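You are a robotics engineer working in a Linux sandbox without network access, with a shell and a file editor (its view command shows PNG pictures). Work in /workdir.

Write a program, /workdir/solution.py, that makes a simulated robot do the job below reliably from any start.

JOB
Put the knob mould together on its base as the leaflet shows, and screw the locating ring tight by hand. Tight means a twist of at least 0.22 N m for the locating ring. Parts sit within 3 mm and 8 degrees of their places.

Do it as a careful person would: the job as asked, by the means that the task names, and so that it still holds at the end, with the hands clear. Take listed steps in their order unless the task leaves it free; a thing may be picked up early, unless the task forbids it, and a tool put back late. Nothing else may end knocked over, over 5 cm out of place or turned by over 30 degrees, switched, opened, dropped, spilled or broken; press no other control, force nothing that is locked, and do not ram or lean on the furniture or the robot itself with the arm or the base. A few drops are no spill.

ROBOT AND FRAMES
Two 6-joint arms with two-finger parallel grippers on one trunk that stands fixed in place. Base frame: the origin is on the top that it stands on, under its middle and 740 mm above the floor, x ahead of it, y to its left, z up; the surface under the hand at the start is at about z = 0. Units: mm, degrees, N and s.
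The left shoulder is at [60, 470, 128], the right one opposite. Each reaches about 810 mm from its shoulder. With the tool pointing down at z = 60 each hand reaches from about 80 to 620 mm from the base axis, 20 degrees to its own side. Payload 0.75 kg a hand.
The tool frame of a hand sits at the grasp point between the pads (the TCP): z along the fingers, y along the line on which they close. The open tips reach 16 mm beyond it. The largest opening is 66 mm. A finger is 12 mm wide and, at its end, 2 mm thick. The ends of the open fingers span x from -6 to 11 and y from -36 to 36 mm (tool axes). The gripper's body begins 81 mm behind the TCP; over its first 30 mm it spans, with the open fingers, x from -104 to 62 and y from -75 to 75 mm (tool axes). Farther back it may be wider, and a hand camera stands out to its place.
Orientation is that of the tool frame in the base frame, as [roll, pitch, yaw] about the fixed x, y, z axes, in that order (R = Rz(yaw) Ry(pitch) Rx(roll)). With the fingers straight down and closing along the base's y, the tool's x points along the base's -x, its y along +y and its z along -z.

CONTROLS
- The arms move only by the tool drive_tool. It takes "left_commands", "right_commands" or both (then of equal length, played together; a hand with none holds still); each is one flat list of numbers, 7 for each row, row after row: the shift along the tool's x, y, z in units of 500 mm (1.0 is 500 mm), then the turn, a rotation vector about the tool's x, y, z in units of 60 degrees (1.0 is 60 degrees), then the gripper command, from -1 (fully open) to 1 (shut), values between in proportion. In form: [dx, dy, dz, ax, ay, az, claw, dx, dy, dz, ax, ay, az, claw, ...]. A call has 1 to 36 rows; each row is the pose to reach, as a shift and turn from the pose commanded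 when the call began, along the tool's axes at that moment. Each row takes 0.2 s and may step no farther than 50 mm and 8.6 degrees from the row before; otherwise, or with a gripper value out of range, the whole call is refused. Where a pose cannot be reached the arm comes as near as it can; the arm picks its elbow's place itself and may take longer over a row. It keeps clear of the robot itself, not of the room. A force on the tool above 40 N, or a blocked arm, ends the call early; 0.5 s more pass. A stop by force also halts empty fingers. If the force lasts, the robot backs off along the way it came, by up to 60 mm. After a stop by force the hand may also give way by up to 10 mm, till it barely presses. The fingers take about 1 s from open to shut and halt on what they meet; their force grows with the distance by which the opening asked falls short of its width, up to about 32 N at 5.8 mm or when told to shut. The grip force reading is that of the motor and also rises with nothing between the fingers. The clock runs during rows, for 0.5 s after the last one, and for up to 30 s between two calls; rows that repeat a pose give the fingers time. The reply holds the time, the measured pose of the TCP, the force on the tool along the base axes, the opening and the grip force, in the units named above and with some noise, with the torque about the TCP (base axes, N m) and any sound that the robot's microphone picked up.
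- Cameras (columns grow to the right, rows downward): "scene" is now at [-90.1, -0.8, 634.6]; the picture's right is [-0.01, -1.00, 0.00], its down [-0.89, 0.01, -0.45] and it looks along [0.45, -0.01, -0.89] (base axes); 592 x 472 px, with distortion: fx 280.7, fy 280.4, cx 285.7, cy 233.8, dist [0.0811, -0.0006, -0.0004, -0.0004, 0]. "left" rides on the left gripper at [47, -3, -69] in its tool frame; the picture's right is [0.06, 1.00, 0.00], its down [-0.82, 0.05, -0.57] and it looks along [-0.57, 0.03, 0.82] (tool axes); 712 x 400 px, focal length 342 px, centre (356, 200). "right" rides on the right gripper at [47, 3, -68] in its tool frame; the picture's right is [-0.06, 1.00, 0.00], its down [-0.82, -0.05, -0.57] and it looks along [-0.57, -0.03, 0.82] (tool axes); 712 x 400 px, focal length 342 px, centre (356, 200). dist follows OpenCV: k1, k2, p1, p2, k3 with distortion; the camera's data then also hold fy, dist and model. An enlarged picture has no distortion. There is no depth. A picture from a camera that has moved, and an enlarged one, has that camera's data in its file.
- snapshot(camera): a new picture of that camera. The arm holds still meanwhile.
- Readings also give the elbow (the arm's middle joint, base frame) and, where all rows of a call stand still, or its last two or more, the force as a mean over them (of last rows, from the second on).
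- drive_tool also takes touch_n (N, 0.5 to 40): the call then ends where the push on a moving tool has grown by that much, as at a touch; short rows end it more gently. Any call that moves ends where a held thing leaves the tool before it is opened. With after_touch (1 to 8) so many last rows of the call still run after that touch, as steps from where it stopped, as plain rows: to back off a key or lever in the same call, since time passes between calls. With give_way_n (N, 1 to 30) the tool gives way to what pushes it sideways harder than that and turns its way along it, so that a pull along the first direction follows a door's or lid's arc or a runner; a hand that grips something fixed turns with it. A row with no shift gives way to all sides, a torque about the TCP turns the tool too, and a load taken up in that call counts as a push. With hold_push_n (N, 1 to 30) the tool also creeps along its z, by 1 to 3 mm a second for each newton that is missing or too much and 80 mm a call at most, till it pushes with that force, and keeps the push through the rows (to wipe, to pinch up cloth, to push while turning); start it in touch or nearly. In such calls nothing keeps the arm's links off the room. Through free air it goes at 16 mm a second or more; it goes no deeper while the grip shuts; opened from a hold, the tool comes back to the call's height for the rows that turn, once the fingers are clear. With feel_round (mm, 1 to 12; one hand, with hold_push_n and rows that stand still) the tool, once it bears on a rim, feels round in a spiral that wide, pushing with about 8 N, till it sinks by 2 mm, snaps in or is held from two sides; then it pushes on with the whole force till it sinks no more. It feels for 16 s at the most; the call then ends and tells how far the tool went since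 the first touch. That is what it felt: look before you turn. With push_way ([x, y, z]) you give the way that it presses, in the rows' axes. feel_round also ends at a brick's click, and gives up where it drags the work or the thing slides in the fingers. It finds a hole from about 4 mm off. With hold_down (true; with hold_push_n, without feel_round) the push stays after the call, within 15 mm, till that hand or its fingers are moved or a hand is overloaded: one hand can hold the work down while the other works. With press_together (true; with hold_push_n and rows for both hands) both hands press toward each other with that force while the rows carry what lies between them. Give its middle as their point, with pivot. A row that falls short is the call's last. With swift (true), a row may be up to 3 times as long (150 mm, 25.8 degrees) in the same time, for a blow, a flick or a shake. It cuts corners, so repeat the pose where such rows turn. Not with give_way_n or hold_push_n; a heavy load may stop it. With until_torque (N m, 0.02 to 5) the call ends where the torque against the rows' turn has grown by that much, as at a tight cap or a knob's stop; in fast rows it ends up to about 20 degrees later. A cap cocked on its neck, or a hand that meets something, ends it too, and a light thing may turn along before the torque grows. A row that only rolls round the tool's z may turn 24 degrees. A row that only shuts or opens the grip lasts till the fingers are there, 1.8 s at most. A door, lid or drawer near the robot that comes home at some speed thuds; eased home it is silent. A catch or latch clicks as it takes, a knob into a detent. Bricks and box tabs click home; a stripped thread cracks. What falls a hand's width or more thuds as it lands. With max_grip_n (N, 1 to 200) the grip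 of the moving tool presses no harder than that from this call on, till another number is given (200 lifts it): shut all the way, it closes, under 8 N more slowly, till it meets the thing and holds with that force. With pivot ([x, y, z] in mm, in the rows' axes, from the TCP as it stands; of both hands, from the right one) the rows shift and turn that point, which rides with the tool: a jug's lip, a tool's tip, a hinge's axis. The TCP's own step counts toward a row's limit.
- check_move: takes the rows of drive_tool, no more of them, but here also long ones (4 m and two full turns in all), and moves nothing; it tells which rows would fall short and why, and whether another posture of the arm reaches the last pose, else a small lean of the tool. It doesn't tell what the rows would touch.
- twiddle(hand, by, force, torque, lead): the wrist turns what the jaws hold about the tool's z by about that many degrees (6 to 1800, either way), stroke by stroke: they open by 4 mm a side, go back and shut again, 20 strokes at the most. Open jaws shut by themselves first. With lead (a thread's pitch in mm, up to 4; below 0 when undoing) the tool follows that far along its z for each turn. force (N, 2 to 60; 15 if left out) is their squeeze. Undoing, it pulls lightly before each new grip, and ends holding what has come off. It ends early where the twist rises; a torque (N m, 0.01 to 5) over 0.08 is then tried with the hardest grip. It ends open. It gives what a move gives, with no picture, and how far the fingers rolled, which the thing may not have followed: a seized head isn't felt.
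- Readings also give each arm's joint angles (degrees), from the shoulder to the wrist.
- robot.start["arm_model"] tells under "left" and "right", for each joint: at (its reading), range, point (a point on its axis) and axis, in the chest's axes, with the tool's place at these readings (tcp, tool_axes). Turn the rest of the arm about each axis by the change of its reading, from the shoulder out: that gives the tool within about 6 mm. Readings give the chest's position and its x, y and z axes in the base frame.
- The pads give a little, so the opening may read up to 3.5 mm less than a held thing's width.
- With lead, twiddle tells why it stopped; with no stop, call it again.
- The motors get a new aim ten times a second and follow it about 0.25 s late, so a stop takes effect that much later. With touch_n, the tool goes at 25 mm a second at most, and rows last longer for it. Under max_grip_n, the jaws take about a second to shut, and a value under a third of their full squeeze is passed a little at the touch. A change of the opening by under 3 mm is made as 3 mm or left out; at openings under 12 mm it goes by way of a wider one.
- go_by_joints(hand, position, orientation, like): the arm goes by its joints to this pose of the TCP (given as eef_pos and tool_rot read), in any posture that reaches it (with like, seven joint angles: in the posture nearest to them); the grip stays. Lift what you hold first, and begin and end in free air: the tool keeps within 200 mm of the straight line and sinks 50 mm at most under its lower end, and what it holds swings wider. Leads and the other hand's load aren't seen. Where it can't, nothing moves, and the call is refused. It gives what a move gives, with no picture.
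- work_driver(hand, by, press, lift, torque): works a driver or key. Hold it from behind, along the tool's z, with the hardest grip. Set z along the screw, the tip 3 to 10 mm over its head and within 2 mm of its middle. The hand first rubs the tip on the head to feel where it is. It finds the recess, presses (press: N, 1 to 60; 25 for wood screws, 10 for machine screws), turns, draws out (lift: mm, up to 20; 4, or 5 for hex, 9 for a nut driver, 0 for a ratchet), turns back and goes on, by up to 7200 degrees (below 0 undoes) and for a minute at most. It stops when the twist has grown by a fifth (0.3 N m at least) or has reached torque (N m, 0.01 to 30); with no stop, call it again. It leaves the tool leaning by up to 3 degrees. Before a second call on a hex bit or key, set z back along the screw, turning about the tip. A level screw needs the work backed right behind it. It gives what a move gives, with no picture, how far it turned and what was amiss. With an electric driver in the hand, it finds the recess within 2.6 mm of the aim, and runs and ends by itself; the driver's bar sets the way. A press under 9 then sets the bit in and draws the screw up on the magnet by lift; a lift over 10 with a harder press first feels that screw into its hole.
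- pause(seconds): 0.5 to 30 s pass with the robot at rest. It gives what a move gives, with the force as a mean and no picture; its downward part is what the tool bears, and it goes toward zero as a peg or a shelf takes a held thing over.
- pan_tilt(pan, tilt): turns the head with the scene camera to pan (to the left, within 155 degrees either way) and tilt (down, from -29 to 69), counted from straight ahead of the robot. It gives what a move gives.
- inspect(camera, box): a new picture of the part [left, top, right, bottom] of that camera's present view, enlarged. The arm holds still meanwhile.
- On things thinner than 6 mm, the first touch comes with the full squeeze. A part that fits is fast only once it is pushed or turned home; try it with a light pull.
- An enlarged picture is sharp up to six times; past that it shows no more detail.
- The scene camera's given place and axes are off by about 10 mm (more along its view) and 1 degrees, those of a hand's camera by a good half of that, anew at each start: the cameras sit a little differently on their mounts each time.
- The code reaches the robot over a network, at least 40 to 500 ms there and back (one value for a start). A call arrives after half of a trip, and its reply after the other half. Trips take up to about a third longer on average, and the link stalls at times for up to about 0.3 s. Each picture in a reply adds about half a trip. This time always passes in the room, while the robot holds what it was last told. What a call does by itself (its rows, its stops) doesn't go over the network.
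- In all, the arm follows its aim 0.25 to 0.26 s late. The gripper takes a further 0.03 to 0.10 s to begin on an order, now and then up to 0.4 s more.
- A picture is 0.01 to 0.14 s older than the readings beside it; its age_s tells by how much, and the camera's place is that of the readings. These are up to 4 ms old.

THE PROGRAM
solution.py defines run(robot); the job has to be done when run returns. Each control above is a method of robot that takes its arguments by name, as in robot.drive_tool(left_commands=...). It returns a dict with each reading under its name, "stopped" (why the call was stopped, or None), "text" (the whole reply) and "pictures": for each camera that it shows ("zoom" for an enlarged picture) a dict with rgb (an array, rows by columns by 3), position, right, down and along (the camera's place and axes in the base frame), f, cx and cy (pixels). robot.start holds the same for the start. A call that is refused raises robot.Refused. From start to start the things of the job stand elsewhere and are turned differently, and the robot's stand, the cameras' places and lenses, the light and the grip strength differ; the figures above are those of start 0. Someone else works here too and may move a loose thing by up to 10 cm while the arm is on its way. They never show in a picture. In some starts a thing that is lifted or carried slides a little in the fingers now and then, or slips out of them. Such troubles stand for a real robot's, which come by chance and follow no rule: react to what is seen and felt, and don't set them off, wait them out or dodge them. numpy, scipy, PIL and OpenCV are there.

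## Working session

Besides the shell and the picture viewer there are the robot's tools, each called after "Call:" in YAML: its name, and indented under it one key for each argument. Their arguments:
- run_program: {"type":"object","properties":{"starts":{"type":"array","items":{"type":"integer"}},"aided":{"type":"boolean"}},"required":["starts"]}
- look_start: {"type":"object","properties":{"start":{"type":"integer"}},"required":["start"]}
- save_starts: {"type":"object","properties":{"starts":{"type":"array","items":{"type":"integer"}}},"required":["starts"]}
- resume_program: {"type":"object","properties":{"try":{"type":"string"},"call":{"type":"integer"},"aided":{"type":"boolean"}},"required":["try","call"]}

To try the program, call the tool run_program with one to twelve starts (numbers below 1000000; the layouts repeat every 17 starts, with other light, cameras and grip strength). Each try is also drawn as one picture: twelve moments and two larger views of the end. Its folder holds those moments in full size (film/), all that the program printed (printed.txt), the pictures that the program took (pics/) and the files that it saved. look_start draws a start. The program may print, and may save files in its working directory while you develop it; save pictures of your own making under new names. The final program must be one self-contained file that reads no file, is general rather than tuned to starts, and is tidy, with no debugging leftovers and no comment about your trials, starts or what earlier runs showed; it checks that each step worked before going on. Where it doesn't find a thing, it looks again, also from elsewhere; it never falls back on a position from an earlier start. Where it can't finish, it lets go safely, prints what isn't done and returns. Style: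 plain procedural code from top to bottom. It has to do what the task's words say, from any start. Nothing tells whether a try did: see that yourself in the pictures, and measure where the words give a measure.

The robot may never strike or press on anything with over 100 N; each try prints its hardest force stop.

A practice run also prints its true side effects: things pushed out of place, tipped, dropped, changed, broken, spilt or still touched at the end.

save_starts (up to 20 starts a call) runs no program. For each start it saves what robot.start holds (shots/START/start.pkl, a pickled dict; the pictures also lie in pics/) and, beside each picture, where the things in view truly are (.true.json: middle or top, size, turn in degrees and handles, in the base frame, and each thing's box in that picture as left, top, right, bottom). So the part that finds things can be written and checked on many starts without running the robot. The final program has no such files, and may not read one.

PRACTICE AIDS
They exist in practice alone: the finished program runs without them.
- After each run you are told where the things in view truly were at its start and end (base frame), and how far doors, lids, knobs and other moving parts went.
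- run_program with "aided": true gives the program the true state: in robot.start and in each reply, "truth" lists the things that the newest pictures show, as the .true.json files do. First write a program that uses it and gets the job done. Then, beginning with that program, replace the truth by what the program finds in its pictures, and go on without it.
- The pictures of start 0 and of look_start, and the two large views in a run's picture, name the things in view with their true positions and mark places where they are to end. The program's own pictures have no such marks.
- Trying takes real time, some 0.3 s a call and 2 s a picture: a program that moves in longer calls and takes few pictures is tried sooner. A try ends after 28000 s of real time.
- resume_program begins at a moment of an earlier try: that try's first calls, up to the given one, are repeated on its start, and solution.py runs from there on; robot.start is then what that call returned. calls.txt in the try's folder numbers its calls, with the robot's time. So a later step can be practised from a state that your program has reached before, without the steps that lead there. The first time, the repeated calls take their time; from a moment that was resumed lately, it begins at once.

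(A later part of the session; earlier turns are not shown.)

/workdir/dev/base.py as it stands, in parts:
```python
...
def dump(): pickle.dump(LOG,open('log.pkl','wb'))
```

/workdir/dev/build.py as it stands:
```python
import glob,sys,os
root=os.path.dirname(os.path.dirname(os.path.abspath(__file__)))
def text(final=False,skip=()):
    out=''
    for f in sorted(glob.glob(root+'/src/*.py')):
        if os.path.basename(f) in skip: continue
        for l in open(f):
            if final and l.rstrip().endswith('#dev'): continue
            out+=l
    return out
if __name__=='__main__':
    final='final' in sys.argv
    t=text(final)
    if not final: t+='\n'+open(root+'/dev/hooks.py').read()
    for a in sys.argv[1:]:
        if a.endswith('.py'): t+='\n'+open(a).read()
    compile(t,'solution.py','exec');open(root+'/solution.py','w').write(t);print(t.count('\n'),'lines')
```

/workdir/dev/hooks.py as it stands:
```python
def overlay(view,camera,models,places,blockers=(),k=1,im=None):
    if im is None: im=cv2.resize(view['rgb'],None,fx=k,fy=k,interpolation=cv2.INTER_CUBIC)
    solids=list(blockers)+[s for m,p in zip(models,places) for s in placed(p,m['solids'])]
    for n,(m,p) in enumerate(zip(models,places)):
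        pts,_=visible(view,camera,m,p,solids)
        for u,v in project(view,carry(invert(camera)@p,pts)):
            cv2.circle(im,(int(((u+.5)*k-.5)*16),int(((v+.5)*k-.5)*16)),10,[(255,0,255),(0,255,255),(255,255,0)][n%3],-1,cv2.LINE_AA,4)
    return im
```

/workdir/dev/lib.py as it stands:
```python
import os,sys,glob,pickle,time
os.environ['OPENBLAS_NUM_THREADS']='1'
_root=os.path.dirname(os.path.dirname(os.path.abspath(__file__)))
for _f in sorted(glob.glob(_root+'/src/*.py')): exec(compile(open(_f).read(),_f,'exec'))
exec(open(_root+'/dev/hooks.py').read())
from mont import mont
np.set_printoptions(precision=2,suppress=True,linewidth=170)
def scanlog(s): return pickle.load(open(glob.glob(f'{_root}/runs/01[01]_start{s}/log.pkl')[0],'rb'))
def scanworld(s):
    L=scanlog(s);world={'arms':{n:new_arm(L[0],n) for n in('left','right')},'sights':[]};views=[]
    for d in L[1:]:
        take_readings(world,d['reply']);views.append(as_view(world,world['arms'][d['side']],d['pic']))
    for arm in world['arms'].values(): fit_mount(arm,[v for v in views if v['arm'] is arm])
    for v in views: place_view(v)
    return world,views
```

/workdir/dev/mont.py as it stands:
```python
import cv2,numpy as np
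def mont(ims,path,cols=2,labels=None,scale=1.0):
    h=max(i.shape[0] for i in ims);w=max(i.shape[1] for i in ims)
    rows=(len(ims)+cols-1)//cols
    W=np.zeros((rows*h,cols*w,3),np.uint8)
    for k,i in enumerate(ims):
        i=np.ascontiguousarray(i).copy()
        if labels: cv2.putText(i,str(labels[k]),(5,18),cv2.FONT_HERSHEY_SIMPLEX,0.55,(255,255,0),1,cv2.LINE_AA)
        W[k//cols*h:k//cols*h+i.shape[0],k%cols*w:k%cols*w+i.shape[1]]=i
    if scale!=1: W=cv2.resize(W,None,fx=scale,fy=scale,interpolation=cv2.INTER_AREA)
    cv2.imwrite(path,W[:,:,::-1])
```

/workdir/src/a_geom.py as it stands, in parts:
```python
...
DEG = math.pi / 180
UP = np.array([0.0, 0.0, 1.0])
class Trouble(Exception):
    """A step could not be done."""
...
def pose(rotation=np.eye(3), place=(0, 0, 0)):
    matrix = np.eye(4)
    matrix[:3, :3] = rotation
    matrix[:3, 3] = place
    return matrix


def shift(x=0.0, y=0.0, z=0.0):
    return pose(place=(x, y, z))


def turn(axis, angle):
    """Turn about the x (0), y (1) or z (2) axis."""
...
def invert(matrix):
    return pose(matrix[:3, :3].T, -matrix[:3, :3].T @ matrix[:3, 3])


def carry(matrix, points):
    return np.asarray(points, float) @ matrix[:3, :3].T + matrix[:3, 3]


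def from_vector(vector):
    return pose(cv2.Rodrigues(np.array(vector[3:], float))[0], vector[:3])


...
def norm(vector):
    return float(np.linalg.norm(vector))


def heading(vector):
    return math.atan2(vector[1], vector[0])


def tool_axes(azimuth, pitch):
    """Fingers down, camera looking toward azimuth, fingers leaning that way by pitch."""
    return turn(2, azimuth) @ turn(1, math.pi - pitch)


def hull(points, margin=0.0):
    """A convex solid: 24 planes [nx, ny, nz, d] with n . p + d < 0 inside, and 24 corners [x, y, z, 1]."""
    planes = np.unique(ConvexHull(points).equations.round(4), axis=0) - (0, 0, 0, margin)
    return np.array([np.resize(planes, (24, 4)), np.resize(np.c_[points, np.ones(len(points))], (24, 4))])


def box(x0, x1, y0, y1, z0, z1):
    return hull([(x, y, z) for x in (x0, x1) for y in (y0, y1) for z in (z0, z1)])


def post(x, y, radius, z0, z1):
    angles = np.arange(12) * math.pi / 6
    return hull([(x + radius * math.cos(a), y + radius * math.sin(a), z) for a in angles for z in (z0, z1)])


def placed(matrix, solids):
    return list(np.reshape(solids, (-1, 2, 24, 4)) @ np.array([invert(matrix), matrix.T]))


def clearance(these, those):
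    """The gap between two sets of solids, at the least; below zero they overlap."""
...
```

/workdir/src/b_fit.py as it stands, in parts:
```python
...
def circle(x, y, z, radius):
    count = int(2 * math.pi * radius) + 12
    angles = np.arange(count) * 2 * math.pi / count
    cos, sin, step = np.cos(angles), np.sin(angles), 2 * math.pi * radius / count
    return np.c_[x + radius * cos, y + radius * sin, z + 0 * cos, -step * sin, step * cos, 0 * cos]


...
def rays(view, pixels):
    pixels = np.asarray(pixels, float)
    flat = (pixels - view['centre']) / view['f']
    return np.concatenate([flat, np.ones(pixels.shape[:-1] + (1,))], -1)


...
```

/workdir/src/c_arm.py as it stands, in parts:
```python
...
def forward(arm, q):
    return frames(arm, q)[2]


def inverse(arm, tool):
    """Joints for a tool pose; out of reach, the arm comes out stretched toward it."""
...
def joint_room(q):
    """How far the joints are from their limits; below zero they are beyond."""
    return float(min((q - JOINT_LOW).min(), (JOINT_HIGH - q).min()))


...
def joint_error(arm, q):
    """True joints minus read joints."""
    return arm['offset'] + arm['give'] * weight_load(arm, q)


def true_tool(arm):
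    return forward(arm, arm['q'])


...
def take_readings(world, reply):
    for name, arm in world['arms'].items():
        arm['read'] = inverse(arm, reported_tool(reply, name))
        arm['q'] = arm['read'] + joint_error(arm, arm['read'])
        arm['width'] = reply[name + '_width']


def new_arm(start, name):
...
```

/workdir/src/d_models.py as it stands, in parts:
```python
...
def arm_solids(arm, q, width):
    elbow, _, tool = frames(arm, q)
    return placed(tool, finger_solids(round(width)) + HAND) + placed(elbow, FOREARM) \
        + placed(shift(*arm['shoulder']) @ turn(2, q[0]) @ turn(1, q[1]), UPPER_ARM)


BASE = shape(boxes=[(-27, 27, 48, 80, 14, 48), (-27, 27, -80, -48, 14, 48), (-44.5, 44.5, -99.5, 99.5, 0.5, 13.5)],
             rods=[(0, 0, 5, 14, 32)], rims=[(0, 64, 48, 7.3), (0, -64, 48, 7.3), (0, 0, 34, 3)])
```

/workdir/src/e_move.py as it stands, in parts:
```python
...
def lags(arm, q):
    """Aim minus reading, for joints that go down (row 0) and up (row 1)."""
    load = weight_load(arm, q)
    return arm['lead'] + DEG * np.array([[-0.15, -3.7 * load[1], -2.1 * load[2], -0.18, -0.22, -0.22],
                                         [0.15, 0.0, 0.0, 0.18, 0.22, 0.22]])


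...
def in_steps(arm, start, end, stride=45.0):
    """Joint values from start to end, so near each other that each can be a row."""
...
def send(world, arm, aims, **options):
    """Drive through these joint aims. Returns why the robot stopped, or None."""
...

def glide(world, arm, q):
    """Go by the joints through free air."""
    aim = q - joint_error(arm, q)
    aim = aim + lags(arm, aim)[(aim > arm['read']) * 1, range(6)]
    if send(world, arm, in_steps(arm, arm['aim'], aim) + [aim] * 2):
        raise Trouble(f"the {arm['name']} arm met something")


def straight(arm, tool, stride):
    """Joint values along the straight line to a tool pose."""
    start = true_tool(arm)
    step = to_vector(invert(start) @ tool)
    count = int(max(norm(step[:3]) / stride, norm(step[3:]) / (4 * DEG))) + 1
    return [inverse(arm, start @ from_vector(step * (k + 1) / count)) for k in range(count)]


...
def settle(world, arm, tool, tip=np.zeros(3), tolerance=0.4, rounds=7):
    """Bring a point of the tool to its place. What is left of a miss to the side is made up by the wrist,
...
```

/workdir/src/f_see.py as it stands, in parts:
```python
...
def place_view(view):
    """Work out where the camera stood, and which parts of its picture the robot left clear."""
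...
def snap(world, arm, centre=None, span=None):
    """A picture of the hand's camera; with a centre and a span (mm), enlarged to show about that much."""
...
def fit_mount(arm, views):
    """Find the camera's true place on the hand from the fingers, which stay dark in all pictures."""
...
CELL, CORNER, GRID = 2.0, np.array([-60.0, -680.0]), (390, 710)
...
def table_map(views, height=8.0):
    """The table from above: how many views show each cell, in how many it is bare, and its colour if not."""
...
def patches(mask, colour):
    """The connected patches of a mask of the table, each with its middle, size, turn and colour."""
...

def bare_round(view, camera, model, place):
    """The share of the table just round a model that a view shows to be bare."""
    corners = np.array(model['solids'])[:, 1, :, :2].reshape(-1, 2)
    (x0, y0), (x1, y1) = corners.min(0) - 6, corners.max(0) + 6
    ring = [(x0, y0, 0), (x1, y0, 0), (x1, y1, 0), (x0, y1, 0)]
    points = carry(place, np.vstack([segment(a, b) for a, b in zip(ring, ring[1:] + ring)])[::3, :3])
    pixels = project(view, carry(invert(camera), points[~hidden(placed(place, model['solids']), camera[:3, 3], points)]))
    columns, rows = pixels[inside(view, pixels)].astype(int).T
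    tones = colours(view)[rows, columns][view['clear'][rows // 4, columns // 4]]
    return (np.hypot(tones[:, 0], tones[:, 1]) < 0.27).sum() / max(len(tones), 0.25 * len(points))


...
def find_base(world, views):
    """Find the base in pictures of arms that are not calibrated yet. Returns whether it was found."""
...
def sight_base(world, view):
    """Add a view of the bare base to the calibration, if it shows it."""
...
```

View /tmp/a.png

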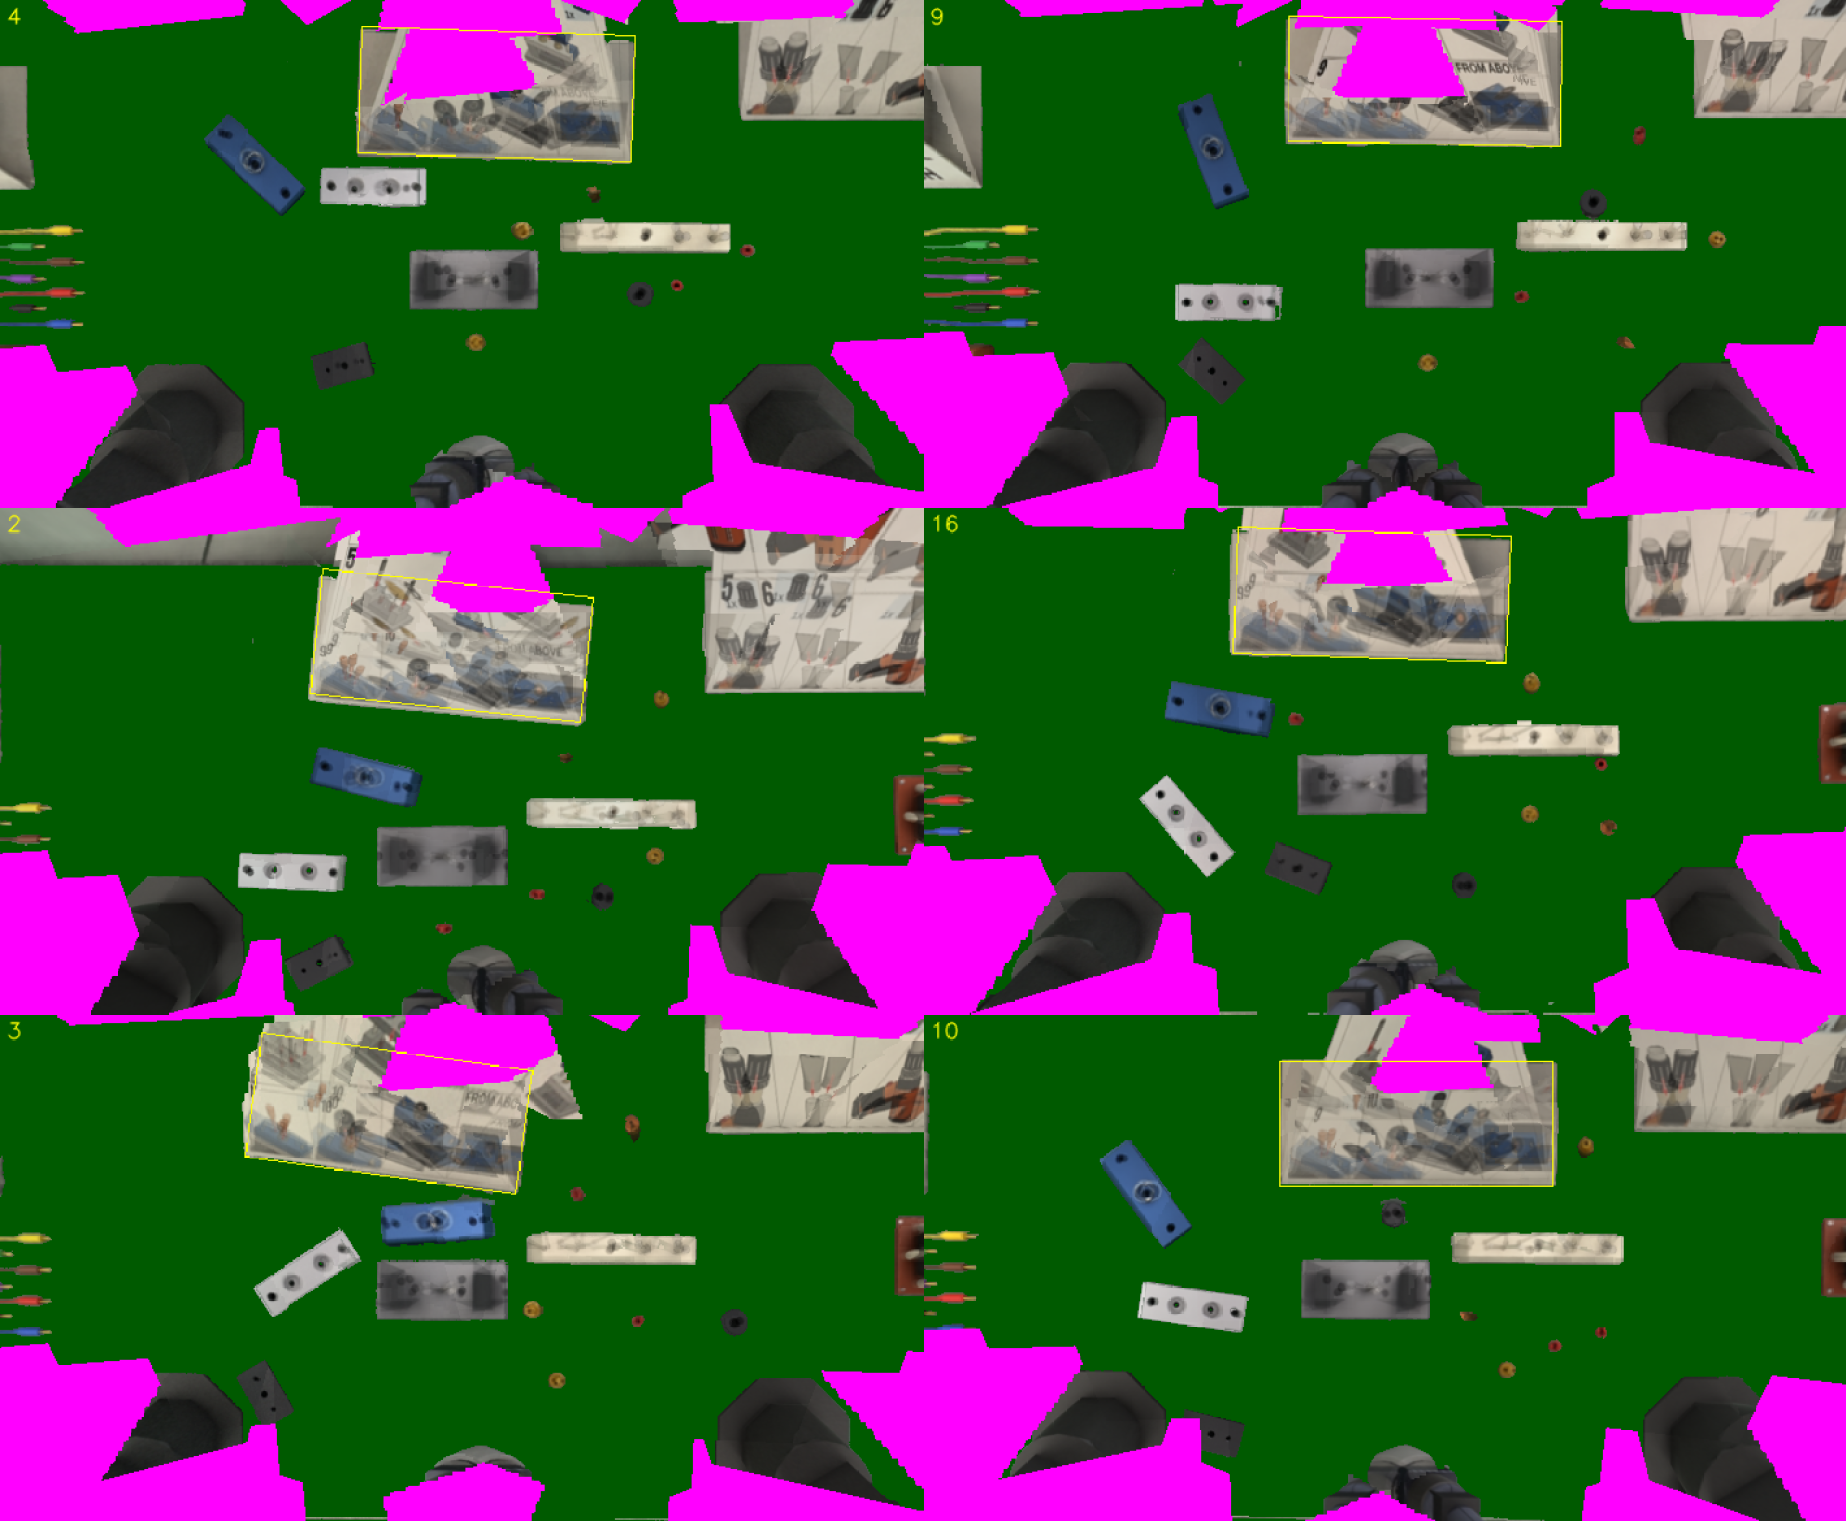

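```bash
cd /workdir && cat > src/g_plan.py <<'E'


# ---------------------------------------------------------------- free space

def robot_solids(arms):
    """The camera mast in the middle, and the foot of each arm."""
    for arm in arms.values():
        x, y, z = arm['shoulder']
        arm['foot'] = [post(x, y, 108, 0, 16), post(x, y, 76, 0, z + 35)]
    return [post(0, 0, 56, 0, 90), box(-110, 35, -40, 40, 0, 720)]


def thing_solids(world, but=()):
    return [solid for thing in world['things'] if thing['state'] != 'held' and not any(thing is b for b in but)
            for solid in placed(thing['pose'], thing['model']['solids'])]


def other_arm(world, arm):
    return world['arms']['right' if arm['side'] > 0 else 'left']


def moving_solids(arm, q=None):
    """The arm and what it holds."""
    q = arm['q'] if q is None else q
    solids = arm_solids(arm, q, arm['width'])
    return solids + (placed(forward(arm, q) @ arm['grip'], arm['held']['model']['solids']) if arm['held'] else [])


def surroundings(world, arm, but=()):
    other = other_arm(world, arm)
    grown = np.array(moving_solids(other) + world['tall'])
    grown[:, 0, :, 3] -= 8
    return np.array(list(grown) + other['foot'] + thing_solids(world, but))


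def room(arm, solids, around):
    """The gap between an arm's solids and the things round it, the table and its own foot."""
    solids = np.array(solids)
    hand = np.delete(solids, (6, 7), 0)
    low, high = solids[:, 1, :, :3].min((0, 1)) - 60, solids[:, 1, :, :3].max((0, 1)) + 60
    near = (around[:, 1, :, :3].max(1) > low).all(1) & (around[:, 1, :, :3].min(1) < high).all(1)
    return min(clearance(solids, around[near]) if near.any() else 60, clearance(hand, arm['foot'] + [solids[7]]) + 10,
               hand[:, 1, :, 2].min() + 2)


def raised(arm, q, height):
    """The joints with the hand at that height, drawn in or leant as far as its reach demands."""
    tool = forward(arm, q)
    out = np.r_[tool[:2, 3] - arm['shoulder'][:2], 0]
    out /= norm(out)
    for back, lean in ((0, 0), (0, 10), (30, 10), (60, 15), (-50, 0), (100, 20), (-100, 0), (150, 25)):
        place = np.r_[tool[:2, 3] - back * out[:2], max(height, tool[2, 3])]
        lifted = inverse(arm, shift(*place) @ from_vector(np.r_[0, 0, 0, np.cross(out, UP) * lean * DEG]) @ pose(tool[:3, :3]))
        if joint_room(lifted) > 0:
            return lifted
    return q


def route(world, arm, goal, start=None):
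    """Waypoints that keep the arm clear of everything on its way to these joint values, or None."""
    start, around = arm['q'] if start is None else start, surroundings(world, arm)
    ends = [room(arm, moving_solids(arm, q), around) for q in (start, goal)]
    ways = [[goal]]
    for height in (130, 180, 250, 340):
        ups = [raised(arm, start, height), raised(arm, goal, height)]
        ways += [[ups[0], goal], [ups[1], goal], ups + [goal]]
    for height in (130, 250, 340):
        ways.append([raised(arm, start, height), raised(arm, arm['home'], height), raised(arm, goal, height), goal])
    for margin in (35, 18):
        for way in ways:
            path = [q for a, b in zip([start] + way, way) for q in in_steps(arm, a, b, 30)]
            places = np.array([forward(arm, q)[:3, 3] for q in [start] + path])
            need = np.minimum(margin, np.minimum(ends[0] - 2 + 0.12 * np.linalg.norm(places - places[0], axis=1),
                                                 ends[1] - 2 + 0.12 * np.linalg.norm(places - places[-1], axis=1)))
            if all(room(arm, moving_solids(arm, path[k]), around) >= need[k + 1]
                   for k in sorted(range(len(path)), key=lambda k: k % 4)):
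                return way
    return None


def travel(world, arm, goal):
    way = route(world, arm, goal)
    if way is None:
        raise Trouble(f"no free way for the {arm['name']} arm")
    glide(world, arm, way)


def viewpoint(arm, target, azimuth, pitch, distance, row):
    """Joints that put a point into that row of the camera's picture, in the middle column."""
    axes = tool_axes(azimuth, pitch) @ arm['mount']
    ray = axes[:3, :3] @ rays(arm['lens'], (arm['lens']['centre'][0], row))
    return inverse(arm, pose(axes[:3, :3], target - ray / norm(ray) * distance) @ invert(arm['mount']))


def radial(arm, point):
    return heading(np.array(point[:2]) - arm['shoulder'][:2])


def free_at(world, arm, q, margin):
    return joint_room(q) > 0 and room(arm, moving_solids(arm, q), surroundings(world, arm)) > margin
E
python - <<'E'
s=open('/workdir/src/e_move.py').read()
i=s.index('def glide(');j=s.index('def straight(')
s=s[:i]+'''def glide(world, arm, waypoints):
    """Go by the joints through free air."""
    aims, last = [arm['aim']], arm['read']
    for q in waypoints:
        read = q - joint_error(arm, q)
        aims += in_steps(arm, aims[-1], read + lags(arm, read)[(read > last) * 1, range(6)])
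        last = read
    if send(world, arm, aims[1:] + aims[-1:] * 2):
        raise Trouble(f"the {arm['name']} arm met something")


'''+s[j:]
open('/workdir/src/e_move.py','w').write(s)
E
cat > src/h_find.py <<'E'


# ---------------------------------------------------------------- the first look round

# Camera x, y (toward the arm's own side), azimuth and pitch.
SCAN = [(250, 300, 0, -15), (250, 200, 0, 3), (250, 200, 0, 20), (280, 140, 0, -10), (160, 150, 0, -15),
        (160, 260, -90, -10), (110, 250, -90, -15), (330, 300, -90, -10), (330, 280, 70, 0), (280, 480, 0, -15)]


def wake(robot):
    start = robot.start
    arms = {name: new_arm(start, name) for name in ('left', 'right')}
    world = {'robot': robot, 'arms': arms, 'sights': [], 'things': [], 'tall': robot_solids(arms)}
    take_readings(world, start)
    for name, arm in sorted(arms.items(), key=lambda item: -item[1]['side'] * true_tool(item[1])[1, 3]):
        tool = shift(230, 360 * arm['side'], 310) @ tool_axes(-30 * DEG * arm['side'], 0)
        angles = Rotation.from_matrix(tool[:3, :3]).as_euler('xyz', degrees=True)
        arm['aim'] = arm['home'] = inverse(arm, tool)
        take_readings(world, robot.go_by_joints(hand=name, position=tool[:3, 3].tolist(), orientation=angles.tolist()))
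    return world


def scan(world, arm, poses):
    views = []
    for x, y, azimuth, pitch in poses:
        q = inverse(arm, shift(x, y * arm['side'], 380) @ tool_axes(azimuth * arm['side'] * DEG, pitch * DEG) @ shift(-47, 0, 69))
        if joint_room(q) > 0:
            glide(world, arm, [q])
            views.append(snap(world, arm))
    glide(world, arm, [arm['home']])
    return views


def tall_things(world, views):
    """The leaflets and whatever else is big, as solids. A leaflet slopes back from its front foot."""
    shown, bare, colour = table_map(views, 2.0)
    mask = (shown > 0) & (bare <= 0.25 * shown)
    core = cv2.morphologyEx(mask.astype(np.uint8), cv2.MORPH_OPEN, np.ones((52, 52)), borderValue=1)
    solids = []
    for patch in patches(core & (shown > 0), colour):
        cells = patch['cells']
        if cells[:, 0].mean() > 420 or abs(cells[:, 1].mean() - world['base']['pose'][1, 3]) > 600 and cells[:, 0].mean() > 230:
            (x0, y0), (x1, y1) = cells.min(0), cells.max(0)
            solids.append(box(x0 - 15, x1 + 15, y0 - 10, y1 + 10, 0, 270))
    return solids


def calibration_views(world, arm):
    """Look at the base in postures like those of the work."""
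    target = carry(world['base']['pose'], (0, 0, 20))
    for swing, pitch, distance, row in ((0, 10, 300, 200), (55, 5, 260, 130), (0, 35, 270, 170), (-55, 20, 260, 130),
                                        (90, -5, 240, 90), (25, -10, 230, 200), (-25, 45, 300, 120), (-90, 0, 240, 90)):
        q = viewpoint(arm, target, radial(arm, target) + swing * DEG * arm['side'], pitch * DEG, distance, row)
        if free_at(world, arm, q, 30) and route(world, arm, q):
            travel(world, arm, q)
            view = snap(world, arm)
            sight_base(world, view)
            yield view
    travel(world, arm, arm['home'])


def look_round(world):
    views = []
    for arm in world['arms'].values():
        own = scan(world, arm, SCAN)
        fit_mount(arm, own)
        views += [place_view(view) for view in own]
    if not find_base(world, views):
        raise Trouble('the base is not to be seen')
    world['base'].update(kind='base', model=BASE, state='fitted')
    world['things'].append(world['base'])
    for view in views:
        sight_base(world, view)
    mast = world['tall']
    world['tall'] = mast + tall_things(world, [place_view(view) for view in views])
    for arm in world['arms'].values():
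        views += calibration_views(world, arm)
    return [place_view(view) for view in views]
E
cat > dev/survey_main.py <<'E'
import pickle
def strip(v): return {k:x for k,x in v.items() if k not in('toned','colours','others')}
def run(robot):
    world=wake(robot);views=look_round(world);rng=np.random.default_rng(1)
    T={t['name']:t for t in robot.start['truth']} if 'truth' in robot.start else {}
    B=world['base']['pose'];print('base',B[:2,3].round(1),len(world['sights']))
    extra=[];parts=[];sett=[]
    for arm in world['arms'].values():
        n=0
        for k in range(200):
            tg=carry(world['base']['pose'],(0,0,20))
            q=viewpoint(arm,tg,radial(arm,tg)+rng.uniform(-110,110)*DEG,rng.uniform(-15,55)*DEG,rng.uniform(190,300),rng.uniform(60,200))
            if free_at(world,arm,q,30) and route(world,arm,q):
                travel(world,arm,q);v=snap(world,arm);sight_base(world,v);extra.append(strip(v));n+=1
                if n%3==0:
                    print('SETTLE',arm['name'],(q/DEG).round());settle(world,arm,shift(*rng.normal(size=3)*4)@true_tool(arm),np.array([0,0,30.]),0.25,6)
                if n>=14: break
        travel(world,arm,arm['home'])
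    if 'truth' in robot.start and len(robot.start['truth'])>=15:
      for name,t in T.items():
        if name in('mould base','mould leaflet','hot end leaflet'): continue
        tg=np.array(t['centre']);arm=world['arms']['left' if tg[1]>60 else 'right']
        if 'pillar' in name or 'pin' in name: tg[2]=40
        for sw,pi,ds,row in((0,-15,200,60),(30,25,190,80),(-40,40,200,100),(80,15,200,80)):
            if max(t['size'])>90: ds+=50
            q=viewpoint(arm,tg,radial(arm,tg)+sw*DEG,pi*DEG,ds,row)
            if free_at(world,arm,q,30) and forward(arm,q)[2,3]>95 and route(world,arm,q):
                try: travel(world,arm,q)
                except Trouble as e: print(e);continue
                parts.append((name,t,strip(snap(world,arm,tg,max(max(t['size'])*1.05,70 if 'pi' in name else 0)+8))))
        travel(world,arm,arm['home'])
    del world['robot']
    pickle.dump((world,[strip(v) for v in views],extra,parts),open('log.pkl','wb'))
E
python dev/build.py dev/survey_main.py && cd dev && cat > t12.py <<'E'
from lib import *
for s in (4,2,6,14):
    world,views=pickle.load(open(f'/tmp/w{s}.pkl','rb'))
    world['tall']=robot_solids(world['arms']);world['base'].update(model=BASE,state='fitted');world['things']=[world['base']]
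    t=tall_things(world,views);world['tall']+=t
    print(s,[(x[1,:,:2].min(0),x[1,:,:2].max(0)) for x in t])
    for arm in world['arms'].values():
        arm['q']=arm['home']=inverse(arm,shift(230, 360 * arm['side'], 310) @ tool_axes(-30 * DEG * arm['side'], 0))
    for arm in world['arms'].values():
        target = carry(world['base']['pose'], (0, 0, 20));out=[];t0=time.time()
        for swing, pitch, distance, row in ((0, 10, 300, 200), (55, 5, 260, 130), (0, 35, 270, 170), (-55, 20, 260, 130),(90, -5, 240, 90), (25, -10, 230, 200), (-25, 45, 300, 120), (-90, 0, 240, 90)):
            q = viewpoint(arm, target, radial(arm, target) + swing * DEG * arm['side'], pitch * DEG, distance, row)
            out.append((round(joint_room(q)/DEG),round(room(arm,moving_solids(arm,q),surroundings(world,arm))),len(route(world,arm,q) or [])))
        print(out,round(time.time()-t0,2), [round(joint_room(inverse(arm, shift(x, y * arm['side'], 380) @ tool_axes(azimuth * arm['side'] * DEG, pitch * DEG) @ shift(-47, 0, 69)))/DEG) for x, y, azimuth, pitch in SCAN])
E
python t12.py
```

```text
954 lines
4 [(array([169.,  98.]), array([733., 748.])), (array([ 183., -690.]), array([733.,  40.]))]
[(52, -115, 1), (32, -64, 2), (9, -113, 0), (45, -90, 2), (21, -109, 1), (24, -70, 2), (27, -167, 1), (23, -102, 1)] 0.27 [7, 16, 26, 3, 11, 9, 5, 10, 16, 4]
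[(53, -115, 2), (32, -85, 0), (6, -104, 0), (46, -144, 1), (13, -114, 1), (24, -135, 2), (28, -177, 1), (17, -116, 1)] 0.4 [7, 16, 26, 3, 11, 9, 5, 10, 16, 4]
2 [(array([ 153., -690.]), array([ 733., -224.])), (array([173., 556.]), array([733., 748.])), (array([ 383., -166.]), array([665., 268.])), (array([ 657., -234.]), array([ 709., -168.])), (array([657., 176.]), array([705., 228.])), (array([657., 204.]), array([725., 508.]))]
[(38, 80, 1), (39, -12, 1), (9, 66, 1), (49, 11, 0), (35, 63, 2), (34, 25, 1), (14, 46, 1), (36, 69, 1)] 0.23 [7, 16, 26, 3, 11, 9, 5, 10, 16, 4]
[(53, 13, 0), (29, -10, 0), (7, -24, 2), (43, -69, 1), (4, -18, 0), (21, -8, 0), (29, -76, 2), (-2, -27, 0)] 0.62 [7, 16, 26, 3, 11, 9, 5, 10, 16, 4]
6 [(array([ 153., -690.]), array([733., -54.])), (array([191.,  36.]), array([733., 748.]))]
[(23, -46, 0), (42, -79, 0), (-2, -26, 0), (36, -134, 1), (41, -111, 1), (38, -104, 0), (7, -82, 0), (41, -104, 1)] 0.56 [7, 16, 26, 3, 11, 9, 5, 10, 16, 4]
[(-16, -79, 2), (-16, -66, 2), (25, -100, 2), (-16, -112, 2), (-16, -101, 0), (-16, -115, 1), (29, -85, 2), (-16, -104, 2)] 0.34 [7, 16, 26, 3, 11, 9, 5, 10, 16, 4]
14 [(array([163., 630.]), array([733., 748.])), (array([ 171., -690.]), array([ 733., -338.])), (array([ 417., -148.]), array([677., 292.])), (array([ 657., -350.]), array([ 733., -138.])), (array([657., 146.]), array([725., 238.])), (array([657., 242.]), array([733., 630.]))]
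[(46, 88, 1), (37, 93, 1), (10, 79, 1), (48, -31, 1), (31, 15, 0), (31, 52, 2), (20, 60, 1), (31, 32, 2)] 0.34 [7, 16, 26, 3, 11, 9, 5, 10, 16, 4]
[(49, 10, 0), (5, 25, 0), (10, 12, 0), (39, -52, 0), (-16, -2, 0), (1, 7, 0), (29, -40, 2), (-16, -6, 0)] 0.8 [7, 16, 26, 3, 11, 9, 5, 10, 16, 4]
```

```bash
cd /workdir && python - <<'E'
s=open('src/h_find.py').read()
i=s.index('def tall_things');j=s.index('def calibration_views')
s=s[:i]+'''def tall_things(world, views):
    """The leaflets, which slope back from a long straight foot, and the big things of the neighbours."""
    shown, bare, colour = table_map(views, 2.0)
    taken = (shown > 0) & (bare <= 0.25 * shown)
    signal = np.where(shown > 0, taken * 2.0 - 1, 0.3)
    pattern = [((0, 70, -210, 210), 0.5), ((-14, 0, -210, 210), -0.3), ((0, 40, 210, 240), -0.1), ((0, 40, -240, -210), -0.1)]
    solids = []
    for score, place in matches(signal, pattern, np.arange(-24, 25, 2) * DEG, 3, 380):
        if score > 0.55 and place[0, 3] > 300:
            solids += placed(place, [LEAFLET])
    cells = np.dstack([*(np.indices(GRID) * CELL + CORNER[:, None, None])])
    aside = (abs(cells[..., 1] - world['base']['pose'][1, 3]) > 570) & (cells[..., 0] > 185)
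    for patch in patches(cv2.morphologyEx(np.uint8(taken & aside), cv2.MORPH_OPEN, np.ones((15, 15))), colour):
        (x0, y0), (x1, y1) = patch['cells'].min(0), patch['cells'].max(0)
        if patch['area'] > 3000 and clearance([post(*patch['middle'], 2, 0, 5)], solids + world['tall']) > 0:
            solids.append(box(x0, x1, y0, y1, 0, 270))
    return solids


'''+s[j:]
open('src/h_find.py','w').write(s)
s=open('src/f_see.py').read()
i=s.index('def bare_round')
s=s[:i]+'''def matches(signal, pattern, yaws, count, apart):
    """The places on the table where a pattern of weighted rectangles (x0, x1, y0, y1) fits a signal best."""
    reach = int(max(math.hypot(max(-x0, x1), max(-y0, y1)) for (x0, x1, y0, y1), _ in pattern) / CELL) + 1
    across, along = np.mgrid[-reach:reach + 1, -reach:reach + 1] * CELL
    best, best_yaw = np.full(GRID, -9.0), np.zeros(GRID)
    for yaw in yaws:
        x, y = across * math.cos(yaw) + along * math.sin(yaw), along * math.cos(yaw) - across * math.sin(yaw)
        areas = [((x >= x0) & (x < x1) & (y >= y0) & (y < y1), weight) for (x0, x1, y0, y1), weight in pattern]
        kernel = sum(area * weight / area.sum() for area, weight in areas)
        score = cv2.filter2D(np.float32(signal), -1, np.float32(kernel), borderType=cv2.BORDER_CONSTANT)
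        best, best_yaw = np.maximum(best, score), np.where(score > best, yaw, best_yaw)
    found = []
    for _ in range(count):
        cell = np.unravel_index(best.argmax(), GRID)
        found.append((best[cell], shift(*np.array(cell) * CELL + CORNER) @ turn(2, best_yaw[cell])))
        cv2.circle(best, (int(cell[1]), int(cell[0])), int(apart / CELL), -9.0, -1)
    return found


'''+s[i:]
open('src/f_see.py','w').write(s)
s=open('src/d_models.py').read()
s=s.replace("BASE = shape","LEAFLET = hull([(x, y, z) for x, z in ((0, 0), (94, 265), (99, 265), (193, 0)) for y in (-212, 212)])\nBASE = shape")
open('src/d_models.py','w').write(s)
E
cd dev && sed -i 's/print(s,\[(x\[1,:,:2\].min(0),x\[1,:,:2\].max(0)) for x in t\])/print(s,LAY[s]["leaf"],[(x[1,:,:2].min(0).round(),x[1,:,:2].max(0).round()) for x in t])/; s/^from lib import \*/from lib import *\nfrom layouts import L as LAY/; s/for s in (4,2,6,14)/for s in (4,2,6,14,12,3,8)/; s/,round(time.time()-t0,2), .*/,round(time.time()-t0,2))/' t12.py && python t12.py && cd .. && python dev/build.py dev/survey_main.py
```

```text
4 (575, -24, -92) [(array([ 469., -239.]), array([676., 192.])), (array([ 538., -820.]), array([ 731., -396.])), (array([432., 698.]), array([624., 738.]))]
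[(52, 90, 1), (32, 99, 1), (9, 81, 1), (45, 102, 1), (21, 121, 1), (24, 91, 1), (27, 60, 1), (23, 120, 1)] 0.06
[(53, 92, 1), (32, 101, 1), (6, 67, 1), (46, 88, 1), (13, 107, 1), (24, 77, 1), (28, 60, 1), (17, 106, 1)] 0.08
2 (507, 45, -96) [(array([ 380., -175.]), array([616., 267.])), (array([ 436., -768.]), array([ 629., -344.])), (array([609., 307.]), array([831., 743.])), (array([ 196., -680.]), array([ 306., -640.]))]
[(38, 121, 1), (39, -12, 1), (9, 66, 1), (49, 126, 1), (35, 63, 1), (34, 25, 1), (14, 46, 1), (36, 69, 1)] 0.06
[(53, 21, 1), (29, -10, 1), (7, 38, 1), (43, 97, 1), (4, 62, 1), (21, 20, 1), (29, 98, 1), (-2, 55, 1)] 0.06
6 (605, 255, -87) [(array([495.,  37.]), array([717., 473.])), (array([ 550., -622.]), array([ 743., -198.])), (array([ 284., -680.]), array([ 410., -482.]))]
[(23, 61, 1), (42, 60, 1), (-2, -26, 1), (36, 60, 1), (41, 60, 1), (38, 60, 1), (7, -11, 1), (41, 60, 1)] 0.05
[(-16, 87, 1), (-16, 68, 1), (25, 66, 1), (-16, 84, 1), (-16, 85, 1), (-16, 76, 1), (29, 114, 1), (-16, 88, 1)] 0.08
14 (534, 73, -92) [(array([ 423., -147.]), array([630., 284.])), (array([ 534., -772.]), array([ 727., -348.])), (array([ 284., -680.]), array([ 398., -642.]))]
[(46, 88, 1), (37, 93, 1), (10, 79, 1), (48, 69, 1), (31, 116, 1), (31, 89, 1), (20, 60, 1), (31, 117, 1)] 0.06
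[(49, 86, 1), (5, 86, 1), (10, 73, 1), (39, 57, 1), (-16, 119, 1), (1, 102, 1), (29, 60, 1), (-16, 122, 1)] 0.06
12 (547, 102, -81) [(array([ 406., -140.]), array([657., 307.])), (array([ 518., -666.]), array([ 711., -242.])), (array([ 274., -680.]), array([ 384., -524.]))]
[(32, 60, 1), (42, 86, 1), (4, 34, 1), (49, 64, 1), (39, 116, 1), (37, 127, 1), (11, 23, 1), (39, 126, 1)] 0.05
[(45, 78, 1), (-16, 62, 1), (11, 72, 1), (-6, 65, 1), (-16, 82, 1), (-16, 73, 1), (25, 100, 1), (-16, 82, 1)] 0.07
3 (567, 142, -98) [(array([446., -79.]), array([697., 368.])), (array([ 540., -772.]), array([ 733., -348.])), (array([ 290., -680.]), array([ 410., -640.]))]
[(46, 96, 1), (38, 105, 1), (9, 78, 1), (47, 100, 1), (32, 116, 1), (31, 87, 1), (22, 60, 1), (30, 115, 1)] 0.06
[(49, 111, 1), (6, 107, 1), (10, 78, 1), (32, 67, 1), (-16, 108, 1), (-13, 87, 1), (28, 116, 1), (-16, 104, 1)] 0.07
8 (609, -81, -94) [(array([ 493., -295.]), array([715., 141.])), (array([428., 654.]), array([618., 738.])), (array([ 544., -680.]), array([ 718., -604.]))]
[(52, 102, 1), (25, 103, 1), (8, 73, 1), (42, 94, 1), (-3, 112, 1), (19, 82, 1), (28, 60, 1), (-16, 110, 1)] 0.07
[(49, 79, 1), (36, 93, 1), (7, 73, 1), (48, 133, 1), (28, 114, 1), (29, 84, 1), (21, 60, 1), (30, 112, 1)] 0.06
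979 lines
```

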